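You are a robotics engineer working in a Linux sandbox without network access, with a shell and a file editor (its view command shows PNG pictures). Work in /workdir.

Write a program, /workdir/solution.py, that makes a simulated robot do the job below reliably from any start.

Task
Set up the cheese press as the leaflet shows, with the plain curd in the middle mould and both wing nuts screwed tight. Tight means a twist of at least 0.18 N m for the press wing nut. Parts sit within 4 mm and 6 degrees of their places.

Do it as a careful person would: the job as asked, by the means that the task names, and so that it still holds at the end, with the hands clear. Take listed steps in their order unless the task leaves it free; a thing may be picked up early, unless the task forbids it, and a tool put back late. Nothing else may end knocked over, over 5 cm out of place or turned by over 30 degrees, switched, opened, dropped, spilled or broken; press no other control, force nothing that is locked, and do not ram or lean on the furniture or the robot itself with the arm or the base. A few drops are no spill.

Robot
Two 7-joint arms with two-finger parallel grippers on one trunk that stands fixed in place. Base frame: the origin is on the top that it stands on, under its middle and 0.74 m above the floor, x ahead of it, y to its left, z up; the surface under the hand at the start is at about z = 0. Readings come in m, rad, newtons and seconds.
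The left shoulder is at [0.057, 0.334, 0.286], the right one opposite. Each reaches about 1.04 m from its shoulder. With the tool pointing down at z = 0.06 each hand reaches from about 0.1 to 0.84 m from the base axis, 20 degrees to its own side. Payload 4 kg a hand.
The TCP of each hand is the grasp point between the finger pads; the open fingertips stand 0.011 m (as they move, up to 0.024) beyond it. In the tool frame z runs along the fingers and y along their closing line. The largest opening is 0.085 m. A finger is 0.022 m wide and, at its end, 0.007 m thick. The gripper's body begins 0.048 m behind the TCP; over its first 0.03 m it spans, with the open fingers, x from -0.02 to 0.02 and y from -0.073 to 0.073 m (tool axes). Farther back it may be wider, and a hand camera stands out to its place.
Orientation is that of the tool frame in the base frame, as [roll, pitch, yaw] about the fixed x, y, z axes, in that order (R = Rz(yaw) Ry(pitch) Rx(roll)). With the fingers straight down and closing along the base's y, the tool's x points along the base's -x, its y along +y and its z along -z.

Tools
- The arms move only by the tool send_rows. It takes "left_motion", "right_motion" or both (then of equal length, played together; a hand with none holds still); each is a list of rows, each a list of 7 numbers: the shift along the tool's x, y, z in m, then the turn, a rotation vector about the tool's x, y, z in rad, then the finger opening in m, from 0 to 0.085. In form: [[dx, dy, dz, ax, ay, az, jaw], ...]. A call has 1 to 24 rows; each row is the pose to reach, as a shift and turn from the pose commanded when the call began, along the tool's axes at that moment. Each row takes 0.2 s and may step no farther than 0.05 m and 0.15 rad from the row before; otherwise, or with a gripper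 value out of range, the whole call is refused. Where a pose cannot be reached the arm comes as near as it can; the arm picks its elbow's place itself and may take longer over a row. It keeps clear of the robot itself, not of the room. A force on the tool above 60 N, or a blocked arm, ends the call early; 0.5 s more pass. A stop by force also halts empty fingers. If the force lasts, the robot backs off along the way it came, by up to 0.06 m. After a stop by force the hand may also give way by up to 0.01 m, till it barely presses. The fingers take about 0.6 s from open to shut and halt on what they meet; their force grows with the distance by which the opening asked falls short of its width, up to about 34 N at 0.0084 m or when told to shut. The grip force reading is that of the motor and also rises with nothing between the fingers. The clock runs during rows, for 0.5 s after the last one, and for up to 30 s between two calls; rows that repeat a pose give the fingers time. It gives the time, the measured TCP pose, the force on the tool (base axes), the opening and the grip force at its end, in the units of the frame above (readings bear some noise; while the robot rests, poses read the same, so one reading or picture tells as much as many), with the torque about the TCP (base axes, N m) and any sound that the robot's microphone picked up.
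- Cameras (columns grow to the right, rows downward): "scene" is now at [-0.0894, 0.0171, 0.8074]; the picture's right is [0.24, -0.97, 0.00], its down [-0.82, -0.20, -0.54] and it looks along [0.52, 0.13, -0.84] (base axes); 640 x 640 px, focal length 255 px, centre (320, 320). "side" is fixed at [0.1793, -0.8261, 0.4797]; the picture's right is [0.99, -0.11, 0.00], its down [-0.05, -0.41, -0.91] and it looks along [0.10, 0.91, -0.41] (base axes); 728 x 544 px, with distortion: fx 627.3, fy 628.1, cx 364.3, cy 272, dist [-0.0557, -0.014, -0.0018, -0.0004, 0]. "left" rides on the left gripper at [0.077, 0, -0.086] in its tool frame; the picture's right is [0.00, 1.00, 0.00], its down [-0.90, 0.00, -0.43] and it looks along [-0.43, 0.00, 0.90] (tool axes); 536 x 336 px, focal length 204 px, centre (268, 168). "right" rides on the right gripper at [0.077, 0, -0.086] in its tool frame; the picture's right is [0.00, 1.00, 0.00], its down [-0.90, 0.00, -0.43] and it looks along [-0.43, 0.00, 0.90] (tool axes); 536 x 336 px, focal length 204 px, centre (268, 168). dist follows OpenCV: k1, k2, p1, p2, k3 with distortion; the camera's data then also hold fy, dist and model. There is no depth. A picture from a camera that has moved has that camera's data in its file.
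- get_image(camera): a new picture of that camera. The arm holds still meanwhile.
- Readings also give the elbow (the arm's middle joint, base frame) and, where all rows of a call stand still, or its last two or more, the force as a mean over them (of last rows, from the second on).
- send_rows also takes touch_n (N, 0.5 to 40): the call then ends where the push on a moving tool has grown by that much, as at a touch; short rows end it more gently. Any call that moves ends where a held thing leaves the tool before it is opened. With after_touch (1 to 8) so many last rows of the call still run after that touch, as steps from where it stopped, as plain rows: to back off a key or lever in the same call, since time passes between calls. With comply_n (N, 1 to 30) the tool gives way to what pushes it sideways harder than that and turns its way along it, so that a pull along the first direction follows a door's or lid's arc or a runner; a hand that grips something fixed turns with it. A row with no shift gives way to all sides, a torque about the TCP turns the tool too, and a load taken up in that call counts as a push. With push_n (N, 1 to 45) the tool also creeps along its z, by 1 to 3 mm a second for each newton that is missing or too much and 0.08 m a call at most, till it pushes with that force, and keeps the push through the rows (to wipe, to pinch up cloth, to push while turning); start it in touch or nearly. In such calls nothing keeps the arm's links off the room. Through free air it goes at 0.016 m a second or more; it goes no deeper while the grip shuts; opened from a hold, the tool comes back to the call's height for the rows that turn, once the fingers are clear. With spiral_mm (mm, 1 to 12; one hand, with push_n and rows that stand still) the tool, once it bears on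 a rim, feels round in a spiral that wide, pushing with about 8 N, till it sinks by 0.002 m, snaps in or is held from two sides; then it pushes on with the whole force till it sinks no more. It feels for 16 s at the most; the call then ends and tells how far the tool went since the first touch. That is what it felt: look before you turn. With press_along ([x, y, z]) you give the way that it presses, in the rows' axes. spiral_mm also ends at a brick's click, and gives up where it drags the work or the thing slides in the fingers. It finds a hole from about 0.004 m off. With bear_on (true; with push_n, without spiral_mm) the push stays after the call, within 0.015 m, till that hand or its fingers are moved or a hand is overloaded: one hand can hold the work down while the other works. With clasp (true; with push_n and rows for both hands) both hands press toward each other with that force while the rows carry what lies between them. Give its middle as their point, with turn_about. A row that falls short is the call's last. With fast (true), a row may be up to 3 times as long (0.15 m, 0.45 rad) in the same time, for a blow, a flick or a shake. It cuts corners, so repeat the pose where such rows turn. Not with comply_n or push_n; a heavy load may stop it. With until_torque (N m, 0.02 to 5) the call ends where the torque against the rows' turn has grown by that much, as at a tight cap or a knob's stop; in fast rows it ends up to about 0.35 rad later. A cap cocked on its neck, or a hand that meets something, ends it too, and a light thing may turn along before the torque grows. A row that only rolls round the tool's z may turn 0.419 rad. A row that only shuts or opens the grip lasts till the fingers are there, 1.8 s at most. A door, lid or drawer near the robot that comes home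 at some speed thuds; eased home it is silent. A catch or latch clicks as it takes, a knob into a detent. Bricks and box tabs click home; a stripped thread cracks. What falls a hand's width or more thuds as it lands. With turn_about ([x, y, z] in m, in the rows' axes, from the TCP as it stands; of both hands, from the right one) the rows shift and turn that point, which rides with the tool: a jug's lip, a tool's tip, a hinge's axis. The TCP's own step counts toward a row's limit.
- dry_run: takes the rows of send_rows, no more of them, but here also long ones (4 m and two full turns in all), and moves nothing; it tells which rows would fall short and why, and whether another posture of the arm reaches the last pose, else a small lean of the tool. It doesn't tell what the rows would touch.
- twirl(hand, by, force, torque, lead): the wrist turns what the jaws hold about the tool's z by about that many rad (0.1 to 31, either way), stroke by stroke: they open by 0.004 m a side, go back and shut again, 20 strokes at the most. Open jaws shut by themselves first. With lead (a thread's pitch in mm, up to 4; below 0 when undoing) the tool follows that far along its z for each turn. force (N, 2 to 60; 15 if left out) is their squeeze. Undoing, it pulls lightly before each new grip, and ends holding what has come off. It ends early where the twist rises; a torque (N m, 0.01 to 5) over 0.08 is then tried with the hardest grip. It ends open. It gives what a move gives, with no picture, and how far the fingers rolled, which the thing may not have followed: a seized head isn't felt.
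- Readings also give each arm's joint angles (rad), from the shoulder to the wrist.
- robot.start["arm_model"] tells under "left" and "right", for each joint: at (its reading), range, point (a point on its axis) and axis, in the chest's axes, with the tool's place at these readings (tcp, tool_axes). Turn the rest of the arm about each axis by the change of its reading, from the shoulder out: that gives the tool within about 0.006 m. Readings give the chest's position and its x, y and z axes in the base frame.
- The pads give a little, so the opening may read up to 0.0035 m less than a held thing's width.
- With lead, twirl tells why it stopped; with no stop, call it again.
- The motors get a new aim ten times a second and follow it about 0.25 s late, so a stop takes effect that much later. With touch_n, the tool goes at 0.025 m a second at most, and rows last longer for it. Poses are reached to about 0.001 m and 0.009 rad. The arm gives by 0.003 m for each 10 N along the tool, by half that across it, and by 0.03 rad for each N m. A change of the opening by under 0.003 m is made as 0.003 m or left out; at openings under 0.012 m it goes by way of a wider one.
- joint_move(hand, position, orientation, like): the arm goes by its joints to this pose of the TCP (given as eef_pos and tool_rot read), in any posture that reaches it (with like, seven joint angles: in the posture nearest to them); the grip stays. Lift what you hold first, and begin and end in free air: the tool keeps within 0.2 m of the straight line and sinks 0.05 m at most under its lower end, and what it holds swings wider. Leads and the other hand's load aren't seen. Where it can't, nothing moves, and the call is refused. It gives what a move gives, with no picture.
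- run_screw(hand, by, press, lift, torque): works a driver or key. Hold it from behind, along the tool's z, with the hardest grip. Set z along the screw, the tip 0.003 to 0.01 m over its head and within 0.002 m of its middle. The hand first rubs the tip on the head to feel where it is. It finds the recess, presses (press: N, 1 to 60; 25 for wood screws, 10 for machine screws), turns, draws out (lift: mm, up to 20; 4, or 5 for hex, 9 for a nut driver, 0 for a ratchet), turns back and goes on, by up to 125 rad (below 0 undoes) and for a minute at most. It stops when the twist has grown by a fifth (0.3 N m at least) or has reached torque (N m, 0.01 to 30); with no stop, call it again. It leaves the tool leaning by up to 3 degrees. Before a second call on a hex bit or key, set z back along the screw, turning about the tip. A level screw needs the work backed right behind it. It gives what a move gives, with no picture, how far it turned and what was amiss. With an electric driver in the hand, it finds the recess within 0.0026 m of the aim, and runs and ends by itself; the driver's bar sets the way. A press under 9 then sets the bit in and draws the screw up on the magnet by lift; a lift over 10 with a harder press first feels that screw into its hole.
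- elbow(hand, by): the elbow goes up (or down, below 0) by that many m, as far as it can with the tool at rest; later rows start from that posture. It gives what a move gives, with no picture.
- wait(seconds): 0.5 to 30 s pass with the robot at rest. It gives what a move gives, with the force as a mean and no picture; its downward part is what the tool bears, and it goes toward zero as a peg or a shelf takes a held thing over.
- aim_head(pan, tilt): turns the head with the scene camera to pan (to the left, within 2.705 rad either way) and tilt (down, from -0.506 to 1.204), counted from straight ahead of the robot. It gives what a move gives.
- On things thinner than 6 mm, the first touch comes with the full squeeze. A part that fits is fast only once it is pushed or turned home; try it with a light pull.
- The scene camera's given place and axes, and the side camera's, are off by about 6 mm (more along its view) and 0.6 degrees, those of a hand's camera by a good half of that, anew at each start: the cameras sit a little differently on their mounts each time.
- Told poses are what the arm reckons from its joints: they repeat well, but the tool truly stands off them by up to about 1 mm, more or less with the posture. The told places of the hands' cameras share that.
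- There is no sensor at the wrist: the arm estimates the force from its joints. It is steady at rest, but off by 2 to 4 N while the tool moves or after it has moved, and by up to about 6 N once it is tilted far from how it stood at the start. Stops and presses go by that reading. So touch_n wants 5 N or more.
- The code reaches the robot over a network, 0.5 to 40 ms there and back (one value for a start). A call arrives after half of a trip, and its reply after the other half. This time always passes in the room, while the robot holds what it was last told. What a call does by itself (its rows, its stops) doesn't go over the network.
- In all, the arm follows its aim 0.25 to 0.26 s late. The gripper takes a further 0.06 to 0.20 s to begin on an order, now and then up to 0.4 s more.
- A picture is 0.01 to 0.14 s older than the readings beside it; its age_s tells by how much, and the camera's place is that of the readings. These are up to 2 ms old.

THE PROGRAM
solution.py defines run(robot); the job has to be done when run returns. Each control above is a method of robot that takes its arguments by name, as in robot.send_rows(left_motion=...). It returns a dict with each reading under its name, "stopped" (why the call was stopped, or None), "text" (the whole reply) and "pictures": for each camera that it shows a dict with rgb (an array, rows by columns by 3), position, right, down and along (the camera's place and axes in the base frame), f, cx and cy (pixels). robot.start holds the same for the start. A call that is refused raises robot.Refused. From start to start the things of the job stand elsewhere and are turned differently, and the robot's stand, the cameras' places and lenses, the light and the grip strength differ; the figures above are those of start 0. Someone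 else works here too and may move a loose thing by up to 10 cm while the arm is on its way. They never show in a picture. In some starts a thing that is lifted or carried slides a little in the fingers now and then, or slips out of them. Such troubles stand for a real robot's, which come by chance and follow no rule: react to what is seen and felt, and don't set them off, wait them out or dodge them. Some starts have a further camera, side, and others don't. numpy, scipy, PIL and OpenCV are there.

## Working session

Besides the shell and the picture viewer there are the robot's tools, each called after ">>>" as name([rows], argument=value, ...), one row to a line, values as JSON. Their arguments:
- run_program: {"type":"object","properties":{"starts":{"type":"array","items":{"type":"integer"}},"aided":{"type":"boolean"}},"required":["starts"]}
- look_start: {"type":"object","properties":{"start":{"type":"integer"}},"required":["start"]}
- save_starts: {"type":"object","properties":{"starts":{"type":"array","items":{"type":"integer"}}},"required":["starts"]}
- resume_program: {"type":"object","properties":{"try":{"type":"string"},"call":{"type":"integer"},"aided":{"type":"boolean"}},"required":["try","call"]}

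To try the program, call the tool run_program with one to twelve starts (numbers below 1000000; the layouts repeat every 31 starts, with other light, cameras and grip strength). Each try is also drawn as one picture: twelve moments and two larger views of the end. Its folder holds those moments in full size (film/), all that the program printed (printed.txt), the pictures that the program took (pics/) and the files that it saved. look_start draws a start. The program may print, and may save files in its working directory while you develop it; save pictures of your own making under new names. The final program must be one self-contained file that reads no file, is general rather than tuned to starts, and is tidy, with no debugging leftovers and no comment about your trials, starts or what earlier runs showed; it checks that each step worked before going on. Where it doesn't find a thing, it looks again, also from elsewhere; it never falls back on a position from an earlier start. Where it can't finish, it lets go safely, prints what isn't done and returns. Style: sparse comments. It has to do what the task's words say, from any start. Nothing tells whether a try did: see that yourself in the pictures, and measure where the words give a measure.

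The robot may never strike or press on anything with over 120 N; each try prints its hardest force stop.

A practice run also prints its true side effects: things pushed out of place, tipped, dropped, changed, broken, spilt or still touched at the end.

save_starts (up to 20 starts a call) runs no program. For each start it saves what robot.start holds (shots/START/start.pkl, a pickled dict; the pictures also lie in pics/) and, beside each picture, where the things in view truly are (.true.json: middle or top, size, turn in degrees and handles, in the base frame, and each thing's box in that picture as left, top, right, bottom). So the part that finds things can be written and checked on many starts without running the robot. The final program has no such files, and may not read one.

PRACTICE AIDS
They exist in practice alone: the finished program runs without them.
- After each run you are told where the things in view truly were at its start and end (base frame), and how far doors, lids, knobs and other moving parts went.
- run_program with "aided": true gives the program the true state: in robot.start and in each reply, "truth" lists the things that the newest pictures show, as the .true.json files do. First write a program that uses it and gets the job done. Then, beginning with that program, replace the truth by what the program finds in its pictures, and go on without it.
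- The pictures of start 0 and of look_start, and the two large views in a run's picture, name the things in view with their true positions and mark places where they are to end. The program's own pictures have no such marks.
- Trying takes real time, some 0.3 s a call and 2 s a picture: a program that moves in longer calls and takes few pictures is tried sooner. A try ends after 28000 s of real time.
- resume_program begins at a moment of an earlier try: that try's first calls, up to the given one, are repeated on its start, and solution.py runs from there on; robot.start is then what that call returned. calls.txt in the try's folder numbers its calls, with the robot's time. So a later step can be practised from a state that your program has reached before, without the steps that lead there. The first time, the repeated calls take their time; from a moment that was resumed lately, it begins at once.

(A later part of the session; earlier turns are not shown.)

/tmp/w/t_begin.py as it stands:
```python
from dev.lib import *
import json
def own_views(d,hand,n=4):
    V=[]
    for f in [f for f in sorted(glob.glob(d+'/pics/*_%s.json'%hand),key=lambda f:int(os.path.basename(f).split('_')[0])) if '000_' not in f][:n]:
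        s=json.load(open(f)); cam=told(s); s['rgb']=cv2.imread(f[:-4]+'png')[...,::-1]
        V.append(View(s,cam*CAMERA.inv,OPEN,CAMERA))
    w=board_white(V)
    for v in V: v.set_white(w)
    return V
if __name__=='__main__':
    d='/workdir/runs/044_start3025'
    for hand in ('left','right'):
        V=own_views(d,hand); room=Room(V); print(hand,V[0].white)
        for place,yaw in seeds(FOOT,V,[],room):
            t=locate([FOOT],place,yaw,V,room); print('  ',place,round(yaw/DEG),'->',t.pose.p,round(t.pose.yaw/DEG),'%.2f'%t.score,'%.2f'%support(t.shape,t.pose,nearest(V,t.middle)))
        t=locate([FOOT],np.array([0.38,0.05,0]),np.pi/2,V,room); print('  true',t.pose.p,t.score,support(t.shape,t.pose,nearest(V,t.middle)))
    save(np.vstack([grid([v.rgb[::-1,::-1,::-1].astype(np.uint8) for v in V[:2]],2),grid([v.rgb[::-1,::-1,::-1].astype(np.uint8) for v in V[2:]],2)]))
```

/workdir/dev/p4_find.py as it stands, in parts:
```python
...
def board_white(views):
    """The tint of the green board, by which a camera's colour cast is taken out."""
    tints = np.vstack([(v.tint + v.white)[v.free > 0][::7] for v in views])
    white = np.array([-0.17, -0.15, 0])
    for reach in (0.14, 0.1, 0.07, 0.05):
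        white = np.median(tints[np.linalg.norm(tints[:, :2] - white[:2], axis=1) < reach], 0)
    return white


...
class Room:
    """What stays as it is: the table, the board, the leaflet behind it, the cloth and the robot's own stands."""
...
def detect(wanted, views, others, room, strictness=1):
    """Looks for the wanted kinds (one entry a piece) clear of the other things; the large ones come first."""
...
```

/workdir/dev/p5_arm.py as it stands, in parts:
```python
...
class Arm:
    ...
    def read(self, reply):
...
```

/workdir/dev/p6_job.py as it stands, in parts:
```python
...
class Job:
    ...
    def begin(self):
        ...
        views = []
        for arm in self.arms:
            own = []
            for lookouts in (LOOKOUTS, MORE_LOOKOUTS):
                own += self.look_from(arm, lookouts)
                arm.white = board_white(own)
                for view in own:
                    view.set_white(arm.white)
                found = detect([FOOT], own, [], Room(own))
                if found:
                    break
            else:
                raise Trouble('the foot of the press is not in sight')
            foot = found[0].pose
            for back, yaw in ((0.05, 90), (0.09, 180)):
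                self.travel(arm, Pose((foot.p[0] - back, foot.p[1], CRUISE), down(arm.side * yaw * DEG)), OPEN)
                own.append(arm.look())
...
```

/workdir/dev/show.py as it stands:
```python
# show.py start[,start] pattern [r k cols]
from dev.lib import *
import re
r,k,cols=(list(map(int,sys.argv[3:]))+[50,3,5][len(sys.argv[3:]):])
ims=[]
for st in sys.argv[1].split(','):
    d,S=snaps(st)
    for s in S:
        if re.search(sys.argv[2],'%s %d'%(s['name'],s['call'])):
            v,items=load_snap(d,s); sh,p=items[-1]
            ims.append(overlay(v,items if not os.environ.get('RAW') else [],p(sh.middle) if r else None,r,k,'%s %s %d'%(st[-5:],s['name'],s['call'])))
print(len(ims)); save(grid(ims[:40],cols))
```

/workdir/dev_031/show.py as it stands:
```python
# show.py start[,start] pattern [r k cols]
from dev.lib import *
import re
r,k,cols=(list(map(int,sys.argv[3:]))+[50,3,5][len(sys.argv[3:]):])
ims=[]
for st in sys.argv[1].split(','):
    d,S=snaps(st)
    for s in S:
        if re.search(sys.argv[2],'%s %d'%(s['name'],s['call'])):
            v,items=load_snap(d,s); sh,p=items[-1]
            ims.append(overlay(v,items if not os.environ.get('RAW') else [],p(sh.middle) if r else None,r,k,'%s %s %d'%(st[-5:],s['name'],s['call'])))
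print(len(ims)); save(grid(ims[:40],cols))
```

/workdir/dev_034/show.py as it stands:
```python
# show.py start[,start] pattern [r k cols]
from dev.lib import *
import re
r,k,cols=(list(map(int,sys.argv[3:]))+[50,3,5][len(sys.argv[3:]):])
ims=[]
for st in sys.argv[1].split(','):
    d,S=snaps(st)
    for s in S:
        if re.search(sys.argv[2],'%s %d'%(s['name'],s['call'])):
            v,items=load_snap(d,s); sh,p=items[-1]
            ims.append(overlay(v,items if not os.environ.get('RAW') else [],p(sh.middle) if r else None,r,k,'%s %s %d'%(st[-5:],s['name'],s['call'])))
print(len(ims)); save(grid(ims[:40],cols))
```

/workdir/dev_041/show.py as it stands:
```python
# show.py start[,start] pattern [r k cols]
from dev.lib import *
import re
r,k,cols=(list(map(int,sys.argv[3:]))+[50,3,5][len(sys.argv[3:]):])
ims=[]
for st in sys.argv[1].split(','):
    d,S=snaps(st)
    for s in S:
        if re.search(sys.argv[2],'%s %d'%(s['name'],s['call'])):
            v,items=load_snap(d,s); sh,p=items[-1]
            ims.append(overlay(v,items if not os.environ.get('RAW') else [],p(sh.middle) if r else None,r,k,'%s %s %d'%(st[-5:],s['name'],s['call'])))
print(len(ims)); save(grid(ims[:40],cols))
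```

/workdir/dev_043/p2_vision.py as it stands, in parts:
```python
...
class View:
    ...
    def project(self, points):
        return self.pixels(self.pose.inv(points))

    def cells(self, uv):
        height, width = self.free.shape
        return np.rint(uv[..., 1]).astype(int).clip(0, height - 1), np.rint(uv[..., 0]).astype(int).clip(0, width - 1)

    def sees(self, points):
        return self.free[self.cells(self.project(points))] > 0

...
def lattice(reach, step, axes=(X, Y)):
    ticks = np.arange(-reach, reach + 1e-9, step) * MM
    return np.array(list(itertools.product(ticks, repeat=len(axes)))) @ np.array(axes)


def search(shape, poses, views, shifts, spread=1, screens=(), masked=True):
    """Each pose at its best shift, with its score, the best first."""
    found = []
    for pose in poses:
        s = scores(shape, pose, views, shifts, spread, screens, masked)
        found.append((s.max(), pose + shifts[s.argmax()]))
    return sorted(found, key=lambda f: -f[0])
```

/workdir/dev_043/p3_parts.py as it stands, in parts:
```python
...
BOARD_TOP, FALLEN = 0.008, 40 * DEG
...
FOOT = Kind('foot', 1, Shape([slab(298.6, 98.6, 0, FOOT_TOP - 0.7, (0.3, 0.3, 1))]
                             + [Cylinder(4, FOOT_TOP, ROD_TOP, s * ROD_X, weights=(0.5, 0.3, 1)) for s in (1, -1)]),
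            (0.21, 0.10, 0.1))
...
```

```bash
cd /workdir && cat > /tmp/w/t_white.py <<'E'
import sys; sys.path.insert(0,'/tmp/w')
from t_begin import *
def bw2(views):
    spots=lattice(1000,5)*(0.11,0.36,0)+(0.36,0,BOARD_TOP)
    spots=spots[::7]
    tints=np.vstack([(v.tint+v.white)[v.cells(v.project(spots[v.sees(spots)]))] for v in views])
    white=np.median(tints,0); first=white
    for reach in (0.14,0.1,0.07,0.05):
        near=np.linalg.norm(tints[:,:2]-white[:2],axis=1)<reach
        white=np.median(tints[near],0)
    return first,white,near.mean()
for d in sorted(glob.glob('/workdir/runs/04[134]_start*')):
    for hand in ('left','right'):
        V=own_views(d,hand)
        if len(V)<4: continue
        f,w,m=bw2(V); print(os.path.basename(d),hand,V[0].white,f,w,'%.2f'%m,'<<<<' if np.abs(w-V[0].white)[:2].max()>0.03 else '', 'dL %.2f'%(w[2]-V[0].white[2]))
E
./py /tmp/w/t_white.py
```

```text
041_start2028 left [-0.15 -0.16  4.61] [-0.13 -0.15  4.64] [-0.15 -0.16  4.61] 0.48  dL -0.01
041_start2028 right [-0.17 -0.16  4.56] [-0.15 -0.14  4.61] [-0.17 -0.16  4.57] 0.51  dL 0.01
041_start2039 left [-0.13 -0.19  4.6 ] [-0.1  -0.17  4.61] [-0.13 -0.19  4.59] 0.42  dL -0.01
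041_start2039 right [-0.14 -0.23  4.59] [-0.12 -0.22  4.6 ] [-0.14 -0.23  4.59] 0.54  dL 0.00
041_start2042 left [-0.19 -0.14  4.51] [-0.17 -0.12  4.52] [-0.19 -0.14  4.5 ] 0.43  dL -0.01
041_start2042 right [-0.19 -0.16  4.68] [-0.18 -0.16  4.69] [-0.19 -0.17  4.67] 0.59  dL -0.00
041_start2044 left [-0.17 -0.15  4.55] [-0.15 -0.13  4.55] [-0.17 -0.15  4.54] 0.53  dL -0.01
041_start2044 right [-0.18 -0.17  4.61] [-0.17 -0.16  4.62] [-0.18 -0.17  4.6 ] 0.60  dL -0.00
041_start2045 left [-0.25 -0.07  4.37] [-0.23 -0.06  4.4 ] [-0.25 -0.07  4.36] 0.46  dL -0.02
041_start2045 right [-0.22 -0.08  4.57] [-0.2  -0.08  4.61] [-0.22 -0.08  4.56] 0.54  dL -0.01
041_start2046 left [-0.26 -0.05  4.59] [-0.23 -0.04  4.62] [-0.26 -0.05  4.59] 0.56  dL -0.00
041_start2046 right [-0.21 -0.11  4.61] [-0.19 -0.1   4.62] [-0.2  -0.11  4.6 ] 0.57  dL -0.01
041_start2050 left [-0.21 -0.12  4.33] [-0.2  -0.11  4.34] [-0.21 -0.12  4.32] 0.53  dL -0.01
041_start2050 right [-0.11 -0.17  4.54] [-0.1  -0.15  4.59] [-0.11 -0.17  4.54] 0.55  dL -0.00
041_start2051 left [-0.26 -0.09  4.38] [-0.24 -0.08  4.41] [-0.26 -0.09  4.36] 0.47  dL -0.01
041_start2051 right [-0.18 -0.15  4.7 ] [-0.17 -0.13  4.77] [-0.18 -0.15  4.72] 0.54  dL 0.01
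041_start2053 left [-0.19 -0.15  4.54] [-0.17 -0.13  4.53] [-0.18 -0.15  4.52] 0.53  dL -0.03
041_start2053 right [-0.21 -0.14  4.57] [-0.19 -0.12  4.63] [-0.21 -0.14  4.58] 0.54  dL 0.02
041_start2055 left [-0.13 -0.17  4.48] [-0.1  -0.15  4.51] [-0.13 -0.17  4.46] 0.41  dL -0.02
041_start2055 right [-0.12 -0.19  4.56] [-0.11 -0.17  4.6 ] [-0.12 -0.19  4.56] 0.49  dL -0.01
041_start2065 left [-0.16 -0.15  4.58] [-0.13 -0.12  4.62] [-0.16 -0.15  4.57] 0.42  dL -0.01
041_start2065 right [-0.29 -0.09  4.6 ] [-0.27 -0.05  4.69] [-0.29 -0.08  4.62] 0.47  dL 0.02
041_start2070 left [-0.18 -0.14  4.49] [-0.14 -0.12  4.52] [-0.17 -0.14  4.49] 0.46  dL 0.00
041_start2070 right [-0.21 -0.14  4.52] [-0.19 -0.14  4.53] [-0.21 -0.15  4.52] 0.60  dL -0.00
043_start2045 left [-0.25 -0.07  4.37] [-0.23 -0.06  4.4 ] [-0.25 -0.07  4.36] 0.46  dL -0.02
043_start2045 right [-0.22 -0.08  4.57] [-0.2  -0.08  4.61] [-0.22 -0.08  4.56] 0.54  dL -0.01
043_start2070 left [-0.18 -0.14  4.49] [-0.14 -0.12  4.52] [-0.17 -0.14  4.49] 0.46  dL 0.00
043_start2070 right [-0.21 -0.14  4.52] [-0.19 -0.14  4.53] [-0.21 -0.15  4.52] 0.61  dL -0.00
043_start3008 left [-0.21 -0.1   4.31] [-0.18 -0.09  4.33] [-0.21 -0.1   4.27] 0.42  dL -0.04
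043_start3008 right [-0.21 -0.1   4.48] [-0.18 -0.09  4.53] [-0.21 -0.1   4.47] 0.50  dL -0.01
043_start3009 left [-0.16 -0.14  4.55] [-0.14 -0.11  4.56] [-0.16 -0.14  4.53] 0.40  dL -0.02
043_start3009 right [-0.16 -0.18  4.65] [-0.14 -0.16  4.71] [-0.16 -0.18  4.67] 0.49  dL 0.02
043_start3010 left [-0.18 -0.14  4.53] [-0.15 -0.12  4.56] [-0.18 -0.14  4.51] 0.40  dL -0.02
043_start3010 right [-0.16 -0.15  4.59] [-0.14 -0.14  4.63] [-0.16 -0.15  4.58] 0.48  dL -0.01
043_start3013 left [-0.24 -0.06  4.32] [-0.21 -0.05  4.35] [-0.24 -0.06  4.3 ] 0.45  dL -0.02
043_start3013 right [-0.21 -0.1   4.63] [-0.19 -0.09  4.68] [-0.21 -0.1   4.63] 0.53  dL -0.00
043_start3015 left [-0.19 -0.13  4.49] [-0.16 -0.11  4.51] [-0.19 -0.13  4.47] 0.41  dL -0.02
043_start3015 right [-0.22 -0.12  4.61] [-0.2  -0.11  4.68] [-0.22 -0.12  4.61] 0.48  dL -0.00
043_start3017 left [-0.21 -0.09  4.4 ] [-0.18 -0.07  4.42] [-0.21 -0.09  4.38] 0.40  dL -0.02
043_start3017 right [-0.18 -0.12  4.52] [-0.17 -0.11  4.55] [-0.18 -0.12  4.52] 0.54  dL -0.00
043_start3018 left [-0.2  -0.12  4.5 ] [-0.18 -0.1   4.53] [-0.2  -0.12  4.48] 0.42  dL -0.02
043_start3018 right [-0.14 -0.14  4.5 ] [-0.13 -0.12  4.56] [-0.14 -0.14  4.52] 0.50  dL 0.01
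043_start3019 left [-0.18 -0.13  4.41] [-0.14 -0.09  4.46] [-0.18 -0.13  4.41] 0.36  dL -0.00
043_start3019 right [-0.16 -0.18  4.27] [-0.14 -0.15  4.36] [-0.17 -0.18  4.28] 0.43  dL 0.01
043_start3022 left [-0.19 -0.12  4.49] [-0.17 -0.1   4.51] [-0.19 -0.13  4.48] 0.44  dL -0.01
043_start3022 right [-0.17 -0.16  4.58] [-0.15 -0.15  4.61] [-0.16 -0.17  4.58] 0.56  dL -0.00
043_start3024 left [-0.23 -0.08  4.55] [-0.2  -0.06  4.57] [-0.23 -0.08  4.54] 0.47  dL -0.01
043_start3024 right [-0.21 -0.12  4.61] [-0.2  -0.11  4.62] [-0.21 -0.12  4.6 ] 0.59  dL -0.01
044_start2070 left [-0.18 -0.14  4.49] [-0.14 -0.12  4.52] [-0.17 -0.14  4.49] 0.46  dL 0.00
044_start2070 right [-0.21 -0.14  4.52] [-0.19 -0.14  4.53] [-0.21 -0.14  4.52] 0.61  dL -0.00
044_start3009 left [-0.17 -0.14  4.54] [-0.14 -0.11  4.55] [-0.16 -0.14  4.52] 0.40  dL -0.02
044_start3009 right [-0.16 -0.18  4.65] [-0.14 -0.16  4.72] [-0.16 -0.18  4.68] 0.49  dL 0.02
044_start3010 left [-0.18 -0.14  4.54] [-0.15 -0.12  4.56] [-0.18 -0.14  4.52] 0.40  dL -0.02
044_start3010 right [-0.16 -0.15  4.59] [-0.14 -0.14  4.63] [-0.16 -0.15  4.58] 0.48  dL -0.01
044_start3024 left [-0.23 -0.08  4.55] [-0.2  -0.06  4.57] [-0.23 -0.08  4.53] 0.46  dL -0.01
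044_start3024 right [-0.22 -0.12  4.61] [-0.2  -0.11  4.62] [-0.21 -0.12  4.6 ] 0.59  dL -0.01
044_start3025 left [-0.18 -0.17  4.49] [-0.15 -0.15  4.49] [-0.18 -0.17  4.49] 0.38  dL -0.01
044_start3025 right [ 0.03 -0.08  4.87] [ 0.04 -0.3   4.61] [ 0.02 -0.31  4.6 ] 0.51 <<<< dL -0.27
044_start3026 left [-0.15 -0.16  4.49] [-0.12 -0.12  4.53] [-0.15 -0.16  4.49] 0.41  dL -0.01
044_start3026 right [-0.18 -0.15  4.62] [-0.16 -0.11  4.72] [-0.18 -0.15  4.64] 0.43  dL 0.02
044_start3027 left [-0.21 -0.14  4.38] [-0.19 -0.11  4.39] [-0.21 -0.13  4.35] 0.38  dL -0.03
044_start3027 right [-0.12 -0.2   4.53] [-0.09 -0.18  4.59] [-0.12 -0.2   4.53] 0.42  dL 0.00
044_start3028 left [-0.2  -0.12  4.31] [-0.18 -0.1   4.35] [-0.2  -0.12  4.3 ] 0.44  dL -0.01
044_start3028 right [-0.22 -0.11  4.48] [-0.21 -0.1   4.53] [-0.22 -0.11  4.49] 0.53  dL 0.01
044_start3029 left [-0.22 -0.1   4.67] [-0.18 -0.09  4.71] [-0.22 -0.1   4.65] 0.47  dL -0.02
044_start3029 right [-0.19 -0.14  4.61] [-0.17 -0.14  4.63] [-0.19 -0.14  4.58] 0.53  dL -0.02
044_start3030 left [-0.17 -0.15  4.44] [-0.12 -0.12  4.49] [-0.18 -0.15  4.44] 0.38  dL -0.00
044_start3030 right [-0.03 -0.26  4.5 ] [-0.01 -0.25  4.53] [-0.03 -0.26  4.5 ] 0.47  dL -0.00
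044_start3031 left [-0.22 -0.11  4.46] [-0.19 -0.09  4.49] [-0.21 -0.11  4.46] 0.50  dL 0.00
044_start3031 right [-0.15 -0.15  4.74] [-0.13 -0.14  4.75] [-0.15 -0.15  4.74] 0.59  dL -0.00
044_start3032 left [-0.18 -0.17  4.53] [-0.16 -0.14  4.55] [-0.18 -0.16  4.49] 0.40  dL -0.03
044_start3032 right [-0.17 -0.17  4.67] [-0.15 -0.15  4.74] [-0.17 -0.17  4.68] 0.44  dL 0.01
```

View /workdir/pics/a.png

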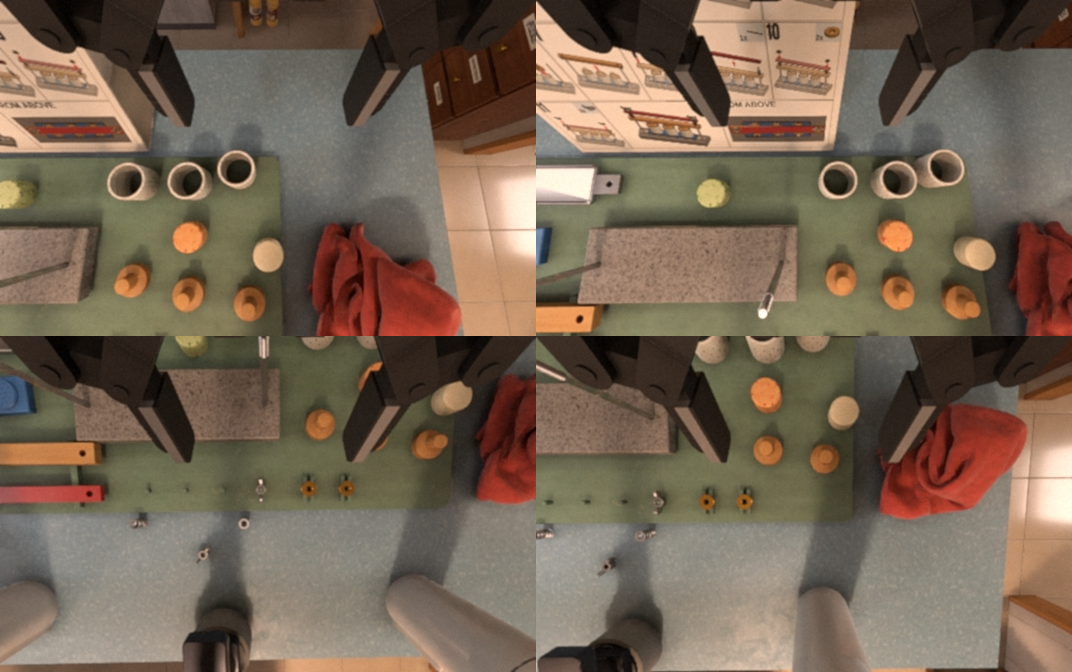

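```bash
cd /workdir && python - <<'E'
from dev.ed import ed
ed('p4_find.py','''    """The tint of the green board, by which a camera's colour cast is taken out."""
    tints = np.vstack([(v.tint + v.white)[v.free > 0][::7] for v in views])
    white = np.array([-0.17, -0.15, 0])
''','''    """The commonest tint ahead of the robot is the green board's; by it a camera's colour cast is taken out."""
    spots = lattice(1000, 15) * (0.11, 0.36, 0) + (0.36, 0, BOARD_TOP)
    tints = np.vstack([(v.tint + v.white)[v.cells(v.project(spots[v.sees(spots)]))] for v in views])
    white = np.median(tints, 0)
''')
ed('p6_job.py',"found = detect([FOOT], own, [], Room(own))","found = detect([FOOT], own, [], Room(own), 1.4)")
E
./py /tmp/w/t_begin.py; ./sh 2070 "^ *10[0-2][0-9] " 70 | cut -c1-150
```

```text
left [-0.18 -0.17  4.49]
   [0.38 0.05 0.  ] 88 -> [0.38 0.05 0.01] 90 0.81 0.78
   [ 0.38 -0.1   0.  ] 88 -> [0.38 0.05 0.01] 90 0.81 0.78
   [0.38 0.19 0.  ] 88 -> [0.38 0.05 0.01] 90 0.77 0.73
  true [0.38 0.05 0.01] 0.8078972875948461 0.7665243011427645
right [ 0.02 -0.32  4.6 ]
   [0.38 0.05 0.  ] 92 -> [0.38 0.05 0.01] 90 0.84 0.84
   [ 0.38 -0.1   0.  ] 92 -> [0.38 0.05 0.01] 90 0.82 0.84
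   [0.38 0.2  0.  ] 92 -> [0.38 0.05 0.01] 90 0.83 0.84
  true [0.38 0.05 0.01] 0.8370910687936528 0.8373897633893546
1001 pushed [ 4.62 0.63 -0.11]
1003 dry right (row 11: joint 4 at its end (1 is at the shoulder); short by 0.02 m and 0.628 rad
1004 dry right (row 11: joint 4 at its end (1 is at the shoulder); short by 0.019 m and 0.593 rad
1005 shift cost 11.8 ('right', ([ 1., -6., 14.]), '0', ([0.42, 0.34, 0.03]), '68')
1011 seen wing nut 0.48 moved [ 2.52 -1.47 1.81] z 8.7 tilt 88.5
1012 dry right (row 6: joint 4 at its end (1 is at the shoulder); short by 0.041 m and 0.122 rad
1014 dry left (row 4: joint 4 at its end (1 is at the shoulder); short by 0.032 m and 0.0 rad
1015 dry right (row 10: the arm would meet the robot's body; short by 0.009 m and 0.035 rad
1016 dry right (row 8: joint 4 at its end (1 is at the shoulder); short by 0.041 m and 0.105 rad
1017 dry right (row 8: joint 4 at its end (1 is at the shoulder); short by 0.027 m and 0.07 rad
1018 dry right (row 10: joint 4 at its end (1 is at the shoulder); short by 0.017 m and 0.157 rad
1019 dry left (row 4: joint 4 at its end (1 is at the shoulder); short by 0.032 m and 0.0 rad
1020 shift cost 19.3 ('left', ([ 1., -4., 20.]), '15', ([0.48, 0.36, 0.03]), '68')
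1022 dry left (row 3: joint 4 at its end (1 is at the shoulder); short by 0.003 m and 0.209 rad
1022 TROUBLE the wing nut is out of reach this way 
1029 dry right (row 8: joint 4 at its end (1 is at the shoulder); short by 0.041 m and 0.122 rad
1030 dry right (row 10: the arm would meet the robot's body; short by 0.009 m and 0.035 rad
1031 dry left (row 4: joint 4 at its end (1 is at the shoulder); short by 0.032 m and 0.0 rad
1032 dry right (row 8: joint 4 at its end (1 is at the shoulder); short by 0.041 m and 0.105 rad
1033 dry right (row 8: joint 4 at its end (1 is at the shoulder); short by 0.027 m and 0.07 rad
1034 dry right (row 10: joint 4 at its end (1 is at the shoulder); short by 0.017 m and 0.157 rad
1035 dry right (row 8: joint 4 at its end (1 is at the shoulder); short by 0.042 m and 0.122 rad
1036 shift cost 20.9 ('right', ([ 1., -4., 8.]), '15', ([0.42, 0.34, 0.04]), '25')
1043 seen wing nut 0.51 moved [-0.47 -0. 1.13] z 8.6 tilt 91.5
1044 dry right (row 9: joint 4 at its end (1 is at the shoulder); short by 0.041 m and 0.122 rad
1045 dry right (row 11: joint 4 at its end (1 is at the shoulder); short by 0.017 m and 0.157 rad
1046 dry right (row 5: the arm would meet the robot's body; short by 0.0 m and 1.152 rad
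1049 dry left (row 4: joint 4 at its end (1 is at the shoulder); short by 0.032 m and 0.0 rad
1050 dry right (row 8: joint 4 at its end (1 is at the shoulder); short by 0.041 m and 0.105 rad
1051 dry right (row 8: joint 4 at its end (1 is at the shoulder); short by 0.023 m and 0.052 rad
1052 shift cost 21.0 ('right', ([ 1., -4., 8.]), '15', ([0.42, 0.34, 0.04]), '25')
1060 grip 28.4 [0.02 2.24 4.56] F 7.5 jaw 30.0
1061 TROUBLE the fingers missed the wing nut 
1070 dry right (row 8: joint 4 at its end (1 is at the shoulder); short by 0.042 m and 0.122 rad
1071 dry right (row 10: joint 4 at its end (1 is at the shoulder); short by 0.017 m and 0.175 rad
1072 shift cost 18.7 ('right', ([ 1., -6., 14.]), '0', ([0.42, 0.34, 0.03]), '68')
1081 seen wing nut 0.55 moved [ 0.37 -2.07 1.83] z 8.8 tilt 89.3
1085 shift cost 8.6 ('right', ([ 1., -4., 8.]), '15', ([ 0.39, -0.11, 0.03]), '55')
1093 stop stopped in row 1 (right hand): the held thing left the tool [ 3. -0.6 0.5] [-0.29 0.38 0.07]
1094 grip 30.0 [-0.57 -0.37 -0.04] F 0.0 jaw 30.0
1095 TROUBLE the fingers missed the wing nut 
1103 dry left (row 4: joint 4 at its end (1 is at the shoulder); short by 0.022 m and 0.0 rad
1104 shift cost 20.0 ('left', ([ 1., -4., 20.]), '15', ([0.38, 0.3 , 0.04]), '40')
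1113 seen wing nut 0.47 moved [19.36 -7.81 -0.05] z 7.5 tilt 92.8
1113 shift cost inf None
1117 push right cost 2.9 [236.63 149.05 33.91] [208.92 137.57 33.91]
1122 pushed [3.78 1.63 0.39]
1125 dry left (row 10: joint 6, 7 at its end (1 is at the shoulder); short by 0.002 m and 0.157 rad
1126 shift cost 18.0 ('left', ([-1., -4., 8.]), '15', ([ 0.37, -0.11, 0.03]), '55')
1135 seen wing nut 0.30 moved [0.98 9.32 0.04] z 7.6 tilt 91.1
1139 shift cost 13.5 ('left', ([-1., -4., 8.]), '15', ([0.48, 0.31, 0.03]), '55')
1147 grip 30.8 [ 0.17 -2.13 2.36] F 2.9 jaw 30.0
1148 TROUBLE the fingers missed the wing nut 
1157 dry right (row 11: joint 4 at its end (1 is at the shoulder); short by 0.028 m and 0.297 rad
1158 dry right (row 15: joint 4 at its end (1 is at the shoulder); short by 0.025 m and 0.785 rad
1159 dry right (row 15: joint 4 at its end (1 is at the shoulder); short by 0.024 m and 0.768 rad
1160 shift cost 23.1 ('right', ([-2., -6., 14.]), '0', ([ 0.39, -0.11, 0.03]), '40')
1166 seen wing nut 0.58 moved [-1.43 0.83 0.14] z 7.1 tilt 89.4
1167 shift cost 11.1 ('right', ([-1., -4., 8.]), '15', ([ 0.4 , -0.11, 0.03]), '68')
1176 grip 30.8 [0. 0.78 3.26] F 1.7 jaw 30.0
1177 TROUBLE the fingers missed the wing nut 
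1183 dry right (row 5: joint 6, 7 at its end (1 is at the shoulder); short by 0.001 m and 1.85 rad
1184 dry right (row 5: joint 6, 7 at its end (1 is at the shoulder); short by 0.002 m and 1.955 rad
1187 shift cost 20.5 ('left', ([-1., -6., 14.]), '0', ([0.42, 0.4 , 0.03]), '68')
1196 seen wing nut 0.29 moved [-2.71 4.38 0.93] z 13.1 tilt 124.9
1200 shift cost 21.5 ('right', ([-1., -4., 17.]), '0', ([ 0.39, -0.11, 0.03]), '40')
1208 grip 37.6 [ 0.67 -0.47 -0.27] F 41.7 jaw 30.0
1215 stop stopped in row 14 (right hand): the held thing left the tool [ 0.9 -2. 0.4] [-0.1 0.12 0.25]
1215 TROUBLE stopped in row 14 (right hand): the held thing left the tool 
1234 foot 0.80 0.82 [-0.37 -0.17 0. ] 0.07
```

```bash
cd /workdir && awk '$1>=715 && $1<=850' runs/044_start3028/log.txt | grep -vE "steady" | sed -E 's/np.float64//g; s/array//g; s/ +/ /g' | cut -c1-170 | head -60
```

```text
 716 plan right cost 1.7 lean 20 [ 0.26 -0.08 0.04] [0.69 2.15 0.5 2.01]
 722 seen spring 0.72 moved [0.13 0.01 0.93] z 6.6 tilt 0.0
 722 there 0.60 support 0.59
 727 there 0.61 support 0.60
 729 grip 15.6 [ 0.13 -0.24 0.38] F 28.9 jaw 7.5
 734 in hand 0.50 0.60 [ 0.55 -0.09 0.21 -3.07] [-4.25 -0.03 3.16 -8.46] w 15.6
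 737 in hand 0.48 0.61 [ 0.53 -0.1 0.25 -3.89] [-6.03 -0.01 7.05 -7.75] w 15.6
 740 in hand 0.59 0.58 [-0.26 -0.03 0.29 0.85] [ 1.86 0.01 1.07 -12.21] w 15.6
 740 seat [ 0.05 0.33 -0.36] 0.00 support [0.61 0.59 0.27]
 742 settle 1 [ 0.07 0.07 -0.12 0.07 0.07 -0.12]
 743 enter False [-0.03 0.16 37.09] depth 45.0 release 0.0 [-0.2 -1. 0.6]
 745 caught 34.39070505469374 [-0.3 -0.9 -0.1]
 747 caught 34.59070505469375 [-0.4 -0.6 1.5]
 749 caught 8.890705054693749 [ 0.4 -0.3 0.7]
 751 caught 8.890705054693749 [ 1. -1. 0.9]
 752 down [ 1.37 -1.34 8.79] [ 0.6 -1.5 1.4]
 756 in hand 0.57 0.62 [ 0.25 0.05 0.36 -0.56] [ 1.69 0.03 -3.07 4.92] w 15.6
 759 in hand 0.56 0.55 [ 0.15 0.07 0.57 -0.79] [ 0.67 0.03 0.31 -1.79] w 15.6
 762 in hand 0.51 0.52 [ 0.03 0.09 0.82 -0.87] [ 0.54 0.01 0.32 -1.52] w 15.6
 762 seat [-0.04 0.47 -0.32] 0.00 support [0.72 0.57 0.42]
 763 settle 0 [-0.23 -0.11 0.14 -0.23 -0.11 0.14]
 764 enter False [-0.21 -0.21 36.93] depth 45.0 release 0.0 [-0.4 -1. -0.4]
 766 caught 33.33251733265008 [-1.3 -1.3 0.1]
 768 caught 33.33251733265008 [ 1.1 -2.2 -0.1]
 770 caught 8.032517332650063 [ 3.1 -1.2 0.8]
 772 caught 7.732517332650068 [ 0.1 -0.1 -0.9]
 774 down [ 0.29 -1.01 -2.87] [ 3. -1.4 0.1]
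 782 placed [-1.31 1.18 0.28] yaw -0.00 tilt 0.1 judge 0.76
 782 == red bar [ 0. 0. 139.5]
 783 plan right cost 2.6 lean 15 [0.25 0.29 0.04] [0.94 1.37 0.64 0.09]
 790 seen red bar 0.91 moved [-0.74 0.36 -0.53] z 18.0 tilt 0.3
 790 there 0.79 support 0.95
 795 there 0.79 support 0.95
 797 grip 24.0 [0.92 0.1 0.44] F 28.4 jaw 15.0
 803 in hand 0.95 0.94 [-0.15 -0.13 0.14 0.08] [-0.3 -0.13 0.15 0.23] w 24.0
 806 in hand 0.86 0.95 [-0.81 -0.13 0.23 0.95] [-0.85 -0.11 2.48 4.03] w 24.0
 806 TROUBLE the red bar has slid in the fingers [(0.0852, 0.2), (0.024, 28.1)]
 811 set down [0.25 0.27 0.02]
 817 foot 0.82 0.80 [-0.66 0.21 -0. ] 0.02
 819 dry left hand would fall short: row 4 (row 4: joint 4 at its end (1 is at the shoulder); short by 0.026 m and 0.0 rad; another posture of the arm reaches the last po
 820 dry left hand would fall short: row 4 (row 4: joint 4 at its end (1 is at the shoulder); short by 0.033 m and 0.0 rad; another posture of the arm reaches the last po
 821 plan right cost 10.7 lean 0 [0.25 0.31 0.04] [1.13 0.87 1.18 0.14]
 832 seen red bar 0.84 moved [ 0.86 -0.17 1.36] z 17.7 tilt 0.2
 832 there 0.71 support 0.95
 837 there 0.81 support 0.95
 839 grip 24.0 [-0.44 0.09 0.02] F 28.1 jaw 15.0
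 845 in hand 0.94 0.94 [-0.08 -0.12 0.47 -0.11] [-0.08 -0.12 0.55 -0.05] w 24.0
 848 in hand 0.94 0.94 [-0.08 -0.12 0.51 -0.1 ] [-0.08 -0.12 0.5 -0.12] w 24.0
```

```bash
cd /workdir && ./py dev/show.py 044_start2070 "see wing nut (1043|1081|1135|1166|1196)" 28 5 4 && cp pics/a.png pics/b.png; RAW=1 ./py dev/show.py 044_start2070 "see wing nut (1043|1081|1135|1166|1196)" 28 5 4; ./py - <<'E'
import cv2,numpy as np
a=cv2.imread('/workdir/pics/a.png');b=cv2.imread('/workdir/pics/b.png')
cv2.imwrite('/workdir/pics/a.png',cv2.resize(np.hstack([a,b]),None,fx=0.75,fy=0.75,interpolation=cv2.INTER_AREA))
E
./sh 2070 "^ *1234 " 30
```

```text
10
10
1234 foot 0.80 0.82 [-0.37 -0.17 0. ] 0.07
1241 retraced []
1270 shift cost 4.6 ('left', ([ 1., -4., 8.]), '15', ([ 0.46, -0.16, 0.03]), '68')
1281 seen wing nut 0.24 moved [-0.15 0.59 -0.33] z 16.7 tilt 96.9
1282 dry left (row 8: joint 6 at its end (1 is at the shoulder); short by 0.004 m and 0.122 rad
1283 shift cost 11.4 ('left', ([ 1., -6., 15.]), '0', ([ 0.46, -0.16, 0.03]), '68')
1291 grip 38.4 [ 0.42 0.31 -0.07] F 42.0 jaw 30.0
1299 set down [ 0.47 -0.15 0.02]
1303 plan right cost 2.4 lean 0 [ 0.47 -0.15 0.04] [0.75 1.85 0.66 0.96]
1309 seen wing nut 0.60 moved [ 0.9 -0.02 -2.63] z 7.8 tilt 0.0
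1316 grip 15.6 [ 0.08 0.32 -0.08] F 40.7 jaw 6.0
1330 on rod [-0.18 0.09 -1.96] tool tilt 1.0 nut tilt 0.1
1331 turned [ 0.42 0.19 -2.86] [ 2.4 -0.7 4.9] -0.723 0.0156
1333 pulled [0. 0. 0.] [ 2.2 -0.5 1.2]
1341 nut [0.07 0.06 0.08] z 157.8 yaw 3 judge 0.54
1341 == tighten
1349 nut [ 0.25 -0.79 0.49] z 158.4 yaw 0 judge 0.52
1358 stroke False 3.89 total 1.2 w 15.6 [ 0.07 -0.71 -0.98] [ 1.5 -4.4 -0.2] q7 1.04
1364 stroke False 3.14 total 2.2 w 15.6 [-0.53 -0.61 -0.38] [ 2.8 -7.2 0. ] q7 1.98
1370 stroke False 3.14 total 3.2 w 15.6 [-1.03 -1.01 -0.58] [-1.8 -4.1 -1.7] q7 2.20
1376 stroke False 3.15 total 4.2 w 15.6 [-0.83 -1.01 -0.68] [-0.9 -7.5 0.3] q7 2.36
1382 stroke False 3.14 total 5.2 w 15.6 [-1.03 -0.91 -0.28] [-0.6 -5.3 -0.5] q7 2.45
1388 stroke False 3.14 total 6.2 w 15.6 [-0.73 -0.81 -0.58] [ 0.7 -4.9 -2.5] q7 2.46
1393 roll True 0.82 twist 0.00 w 15.6
1394 roll False 0.14 twist 0.00 w 15.6
1395 roll False 0.14 twist 0.00 w 15.6
1396 roll False 0.14 twist 0.00 w 15.6
1397 roll False 0.14 twist 0.00 w 15.6
1399 stroke False 3.14 total 7.2 w 15.6 [-0.63 -0.61 -0.28] [-1.3 -2.4 -1.3] q7 2.50
1405 stroke False 3.14 total 8.2 w 15.6 [-0.63 -0.51 -0.48] [ 0.2 -4.2 -0.8] q7 2.53
```

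View /workdir/pics/a.png

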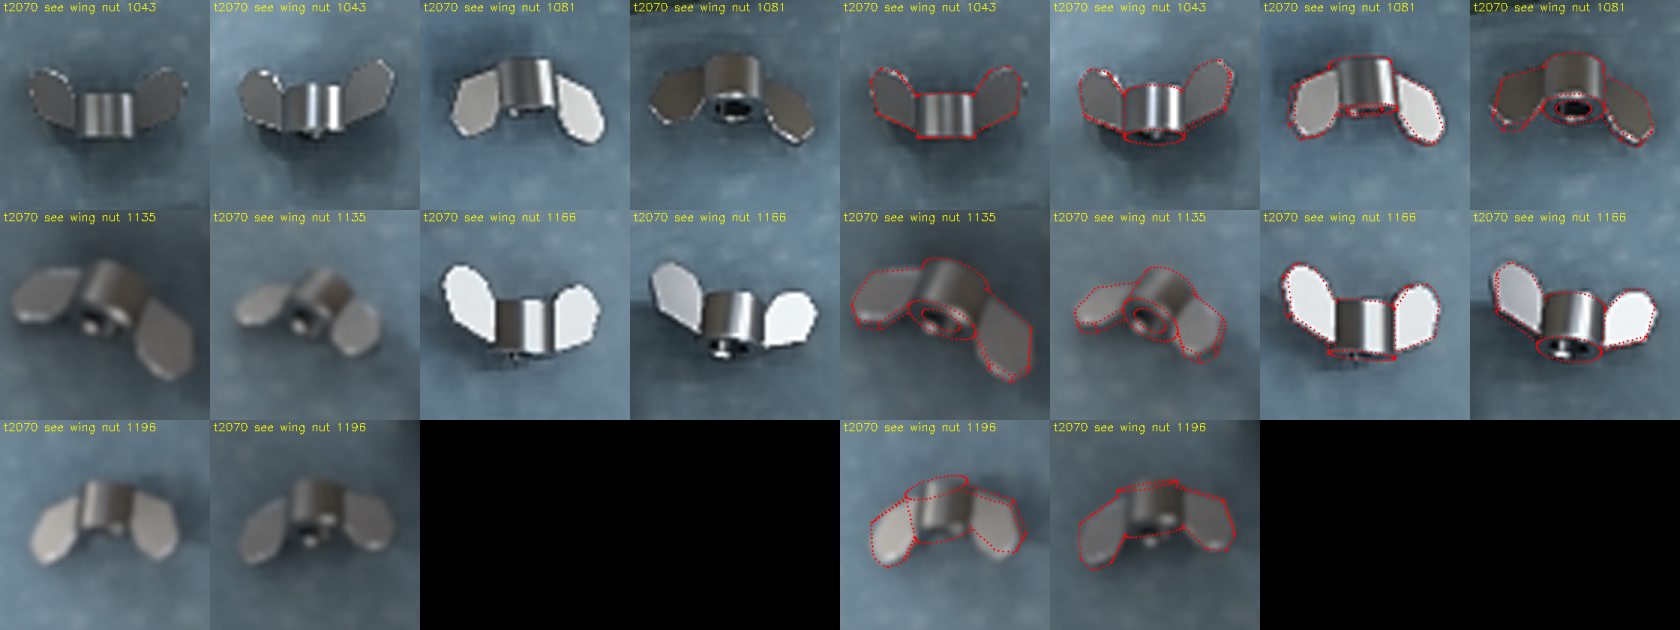

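```bash
cd /workdir && cat > /tmp/w/t_nutgrips.py <<'E'
import glob,re,os
for f in sorted(glob.glob('/workdir/runs/0[34]*_start*/log.txt')):
    L=open(f).read().split('\n'); last=None; seen=None
    for i,l in enumerate(L):
        if ' shift cost' in l: last=l
        if ' seen wing' in l: seen=l
        if re.search(r' grip .*jaw 30.0',l) and last:
            m=re.search(r"array\(\[(.*?)\]\), '(-?\d+)'.*'(-?\d+)'",last)
            nxt=[x for x in L[i+1:i+8] if 'TROUBLE' in x or 'set down' in x][:1]
            after=[x for x in L[i+1:i+30] if ' seen ' in x][:1]
            print(f.split('/')[-2],m and (m.group(1),m.group(2),m.group(3)),re.search(r'z .*',seen).group(0),'|',l[6:48],'|',nxt and nxt[0][6:36],'|',after and after[0].split('z ')[-1])
E
python /tmp/w/t_nutgrips.py | sed -E 's/ +/ /g'
```

```text
034_start2031 ('-2., -6., 15.', '0', '68') z 9.8 tilt 97.5 | grip 38.0 [ 0.08 -0.14 0.13] F 29.8 jaw | set down [ 0.43 -0.25 0.02] | 7.1 tilt 0.0
041_start2039 (' 1., -4., 8.', '15', '40') z 7.8 tilt 87.9 | grip 27.6 [0.31 2.79 4.96] F 7.0 jaw 30.0 | TROUBLE the fingers missed th | 7.5 tilt 90.8
041_start2039 (' 2., -6., 14.', '0', '40') z 7.5 tilt 90.8 | grip 38.4 [-0.64 0.12 -0.07] F 40.3 jaw | TROUBLE stopped in row 14 (ri | 16.3 tilt 90.3
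041_start2039 (' 1., -6., 14.', '0', '40') z 16.3 tilt 90.3 | grip 38.4 [-0.55 0.35 0.04] F 39.4 jaw | set down [ 0.43 -0.15 0.02] | 16.9 tilt 91.4
041_start2039 (' 1., -4., 8.', '15', '55') z 16.9 tilt 91.4 | grip 30.4 [1.95 0.24 2.26] F 1.1 jaw 30.0 | TROUBLE the fingers missed th | 16.8 tilt 91.5
041_start2039 (' 1., -4., 8.', '15', '68') z 16.8 tilt 91.5 | grip 27.6 [ 2.07 -0.29 3.26] F 5.7 jaw 3 | TROUBLE the fingers missed th | 16.2 tilt 96.5
041_start2039 (' 2., -6., 15.', '0', '68') z 16.7 tilt 97.3 | grip 38.0 [ 0.54 0.31 -0.17] F 39.3 jaw | set down [ 0.42 -0.1 0.02] | 7.2 tilt 0.0
043_start2070 (' 2., -7., 14.', '0', '68') z 8.1 tilt 88.5 | grip 38.4 [0.22 0.78 0.63] F 41.2 jaw 30. | TROUBLE stopped in row 4 (rig | []
044_start2070 (' 1., -4., 8.', '15', '25') z 8.6 tilt 91.5 | grip 28.4 [0.02 2.24 4.56] F 7.5 jaw 30.0 | TROUBLE the fingers missed th | 8.8 tilt 89.3
044_start2070 (' 1., -4., 8.', '15', '55') z 8.8 tilt 89.3 | grip 30.0 [-0.57 -0.37 -0.04] F 0.0 jaw 3 | TROUBLE the fingers missed th | 7.5 tilt 92.8
044_start2070 ('-1., -4., 8.', '15', '55') z 7.6 tilt 91.1 | grip 30.8 [ 0.17 -2.13 2.36] F 2.9 jaw 3 | TROUBLE the fingers missed th | 7.1 tilt 89.4
044_start2070 ('-1., -4., 8.', '15', '68') z 7.1 tilt 89.4 | grip 30.8 [0. 0.78 3.26] F 1.7 jaw 30.0 | TROUBLE the fingers missed th | 13.1 tilt 124.9
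044_start2070 ('-1., -4., 17.', '0', '40') z 13.1 tilt 124.9 | grip 37.6 [ 0.67 -0.47 -0.27] F 41.7 jaw | TROUBLE stopped in row 14 (ri | 16.7 tilt 96.9
044_start2070 (' 1., -6., 15.', '0', '68') z 16.7 tilt 96.9 | grip 38.4 [ 0.42 0.31 -0.07] F 42.0 jaw | set down [ 0.47 -0.15 0.02] | 7.8 tilt 0.0
044_start3031 (' 2., -6., 14.', '0', '40') z 8.8 tilt 93.2 | grip 38.4 [-0.01 0.19 0.23] F 32.5 jaw | set down [0.43 0.35 0.02] | 16.5 tilt 91.9
044_start3031 (' 1., -4., 8.', '15', '55') z 16.5 tilt 91.9 | grip 28.5 [ 3.02 -0.52 3.56] F 4.9 jaw 3 | TROUBLE the fingers missed th | 15.9 tilt 93.2
044_start3031 (' 2., -6., 14.', '0', '40') z 15.9 tilt 93.2 | grip 38.1 [-0.44 -0.32 0.83] F 32.7 jaw | set down [0.43 0.3 0.02] | 14.7 tilt 86.9
044_start3031 (' 1., -4., 20.', '15', '40') z 14.7 tilt 86.9 | grip 38.1 [0.06 0.43 0.06] F 31.6 jaw 30. | set down [0.38 0.3 0.02] | 15.3 tilt 89.7
044_start3031 (' 1., -4., 20.', '15', '40') z 15.3 tilt 89.7 | grip 38.4 [-0.04 -0.45 -0.24] F 32.3 jaw | set down [0.43 0.3 0.02] | 16.0 tilt 88.5
044_start3031 (' 2., -6., 14.', '0', '68') z 16.0 tilt 88.5 | grip 38.4 [-0.13 0.08 0.03] F 31.7 jaw | set down [0.47 0.45 0.02] | 8.1 tilt 0.0
```

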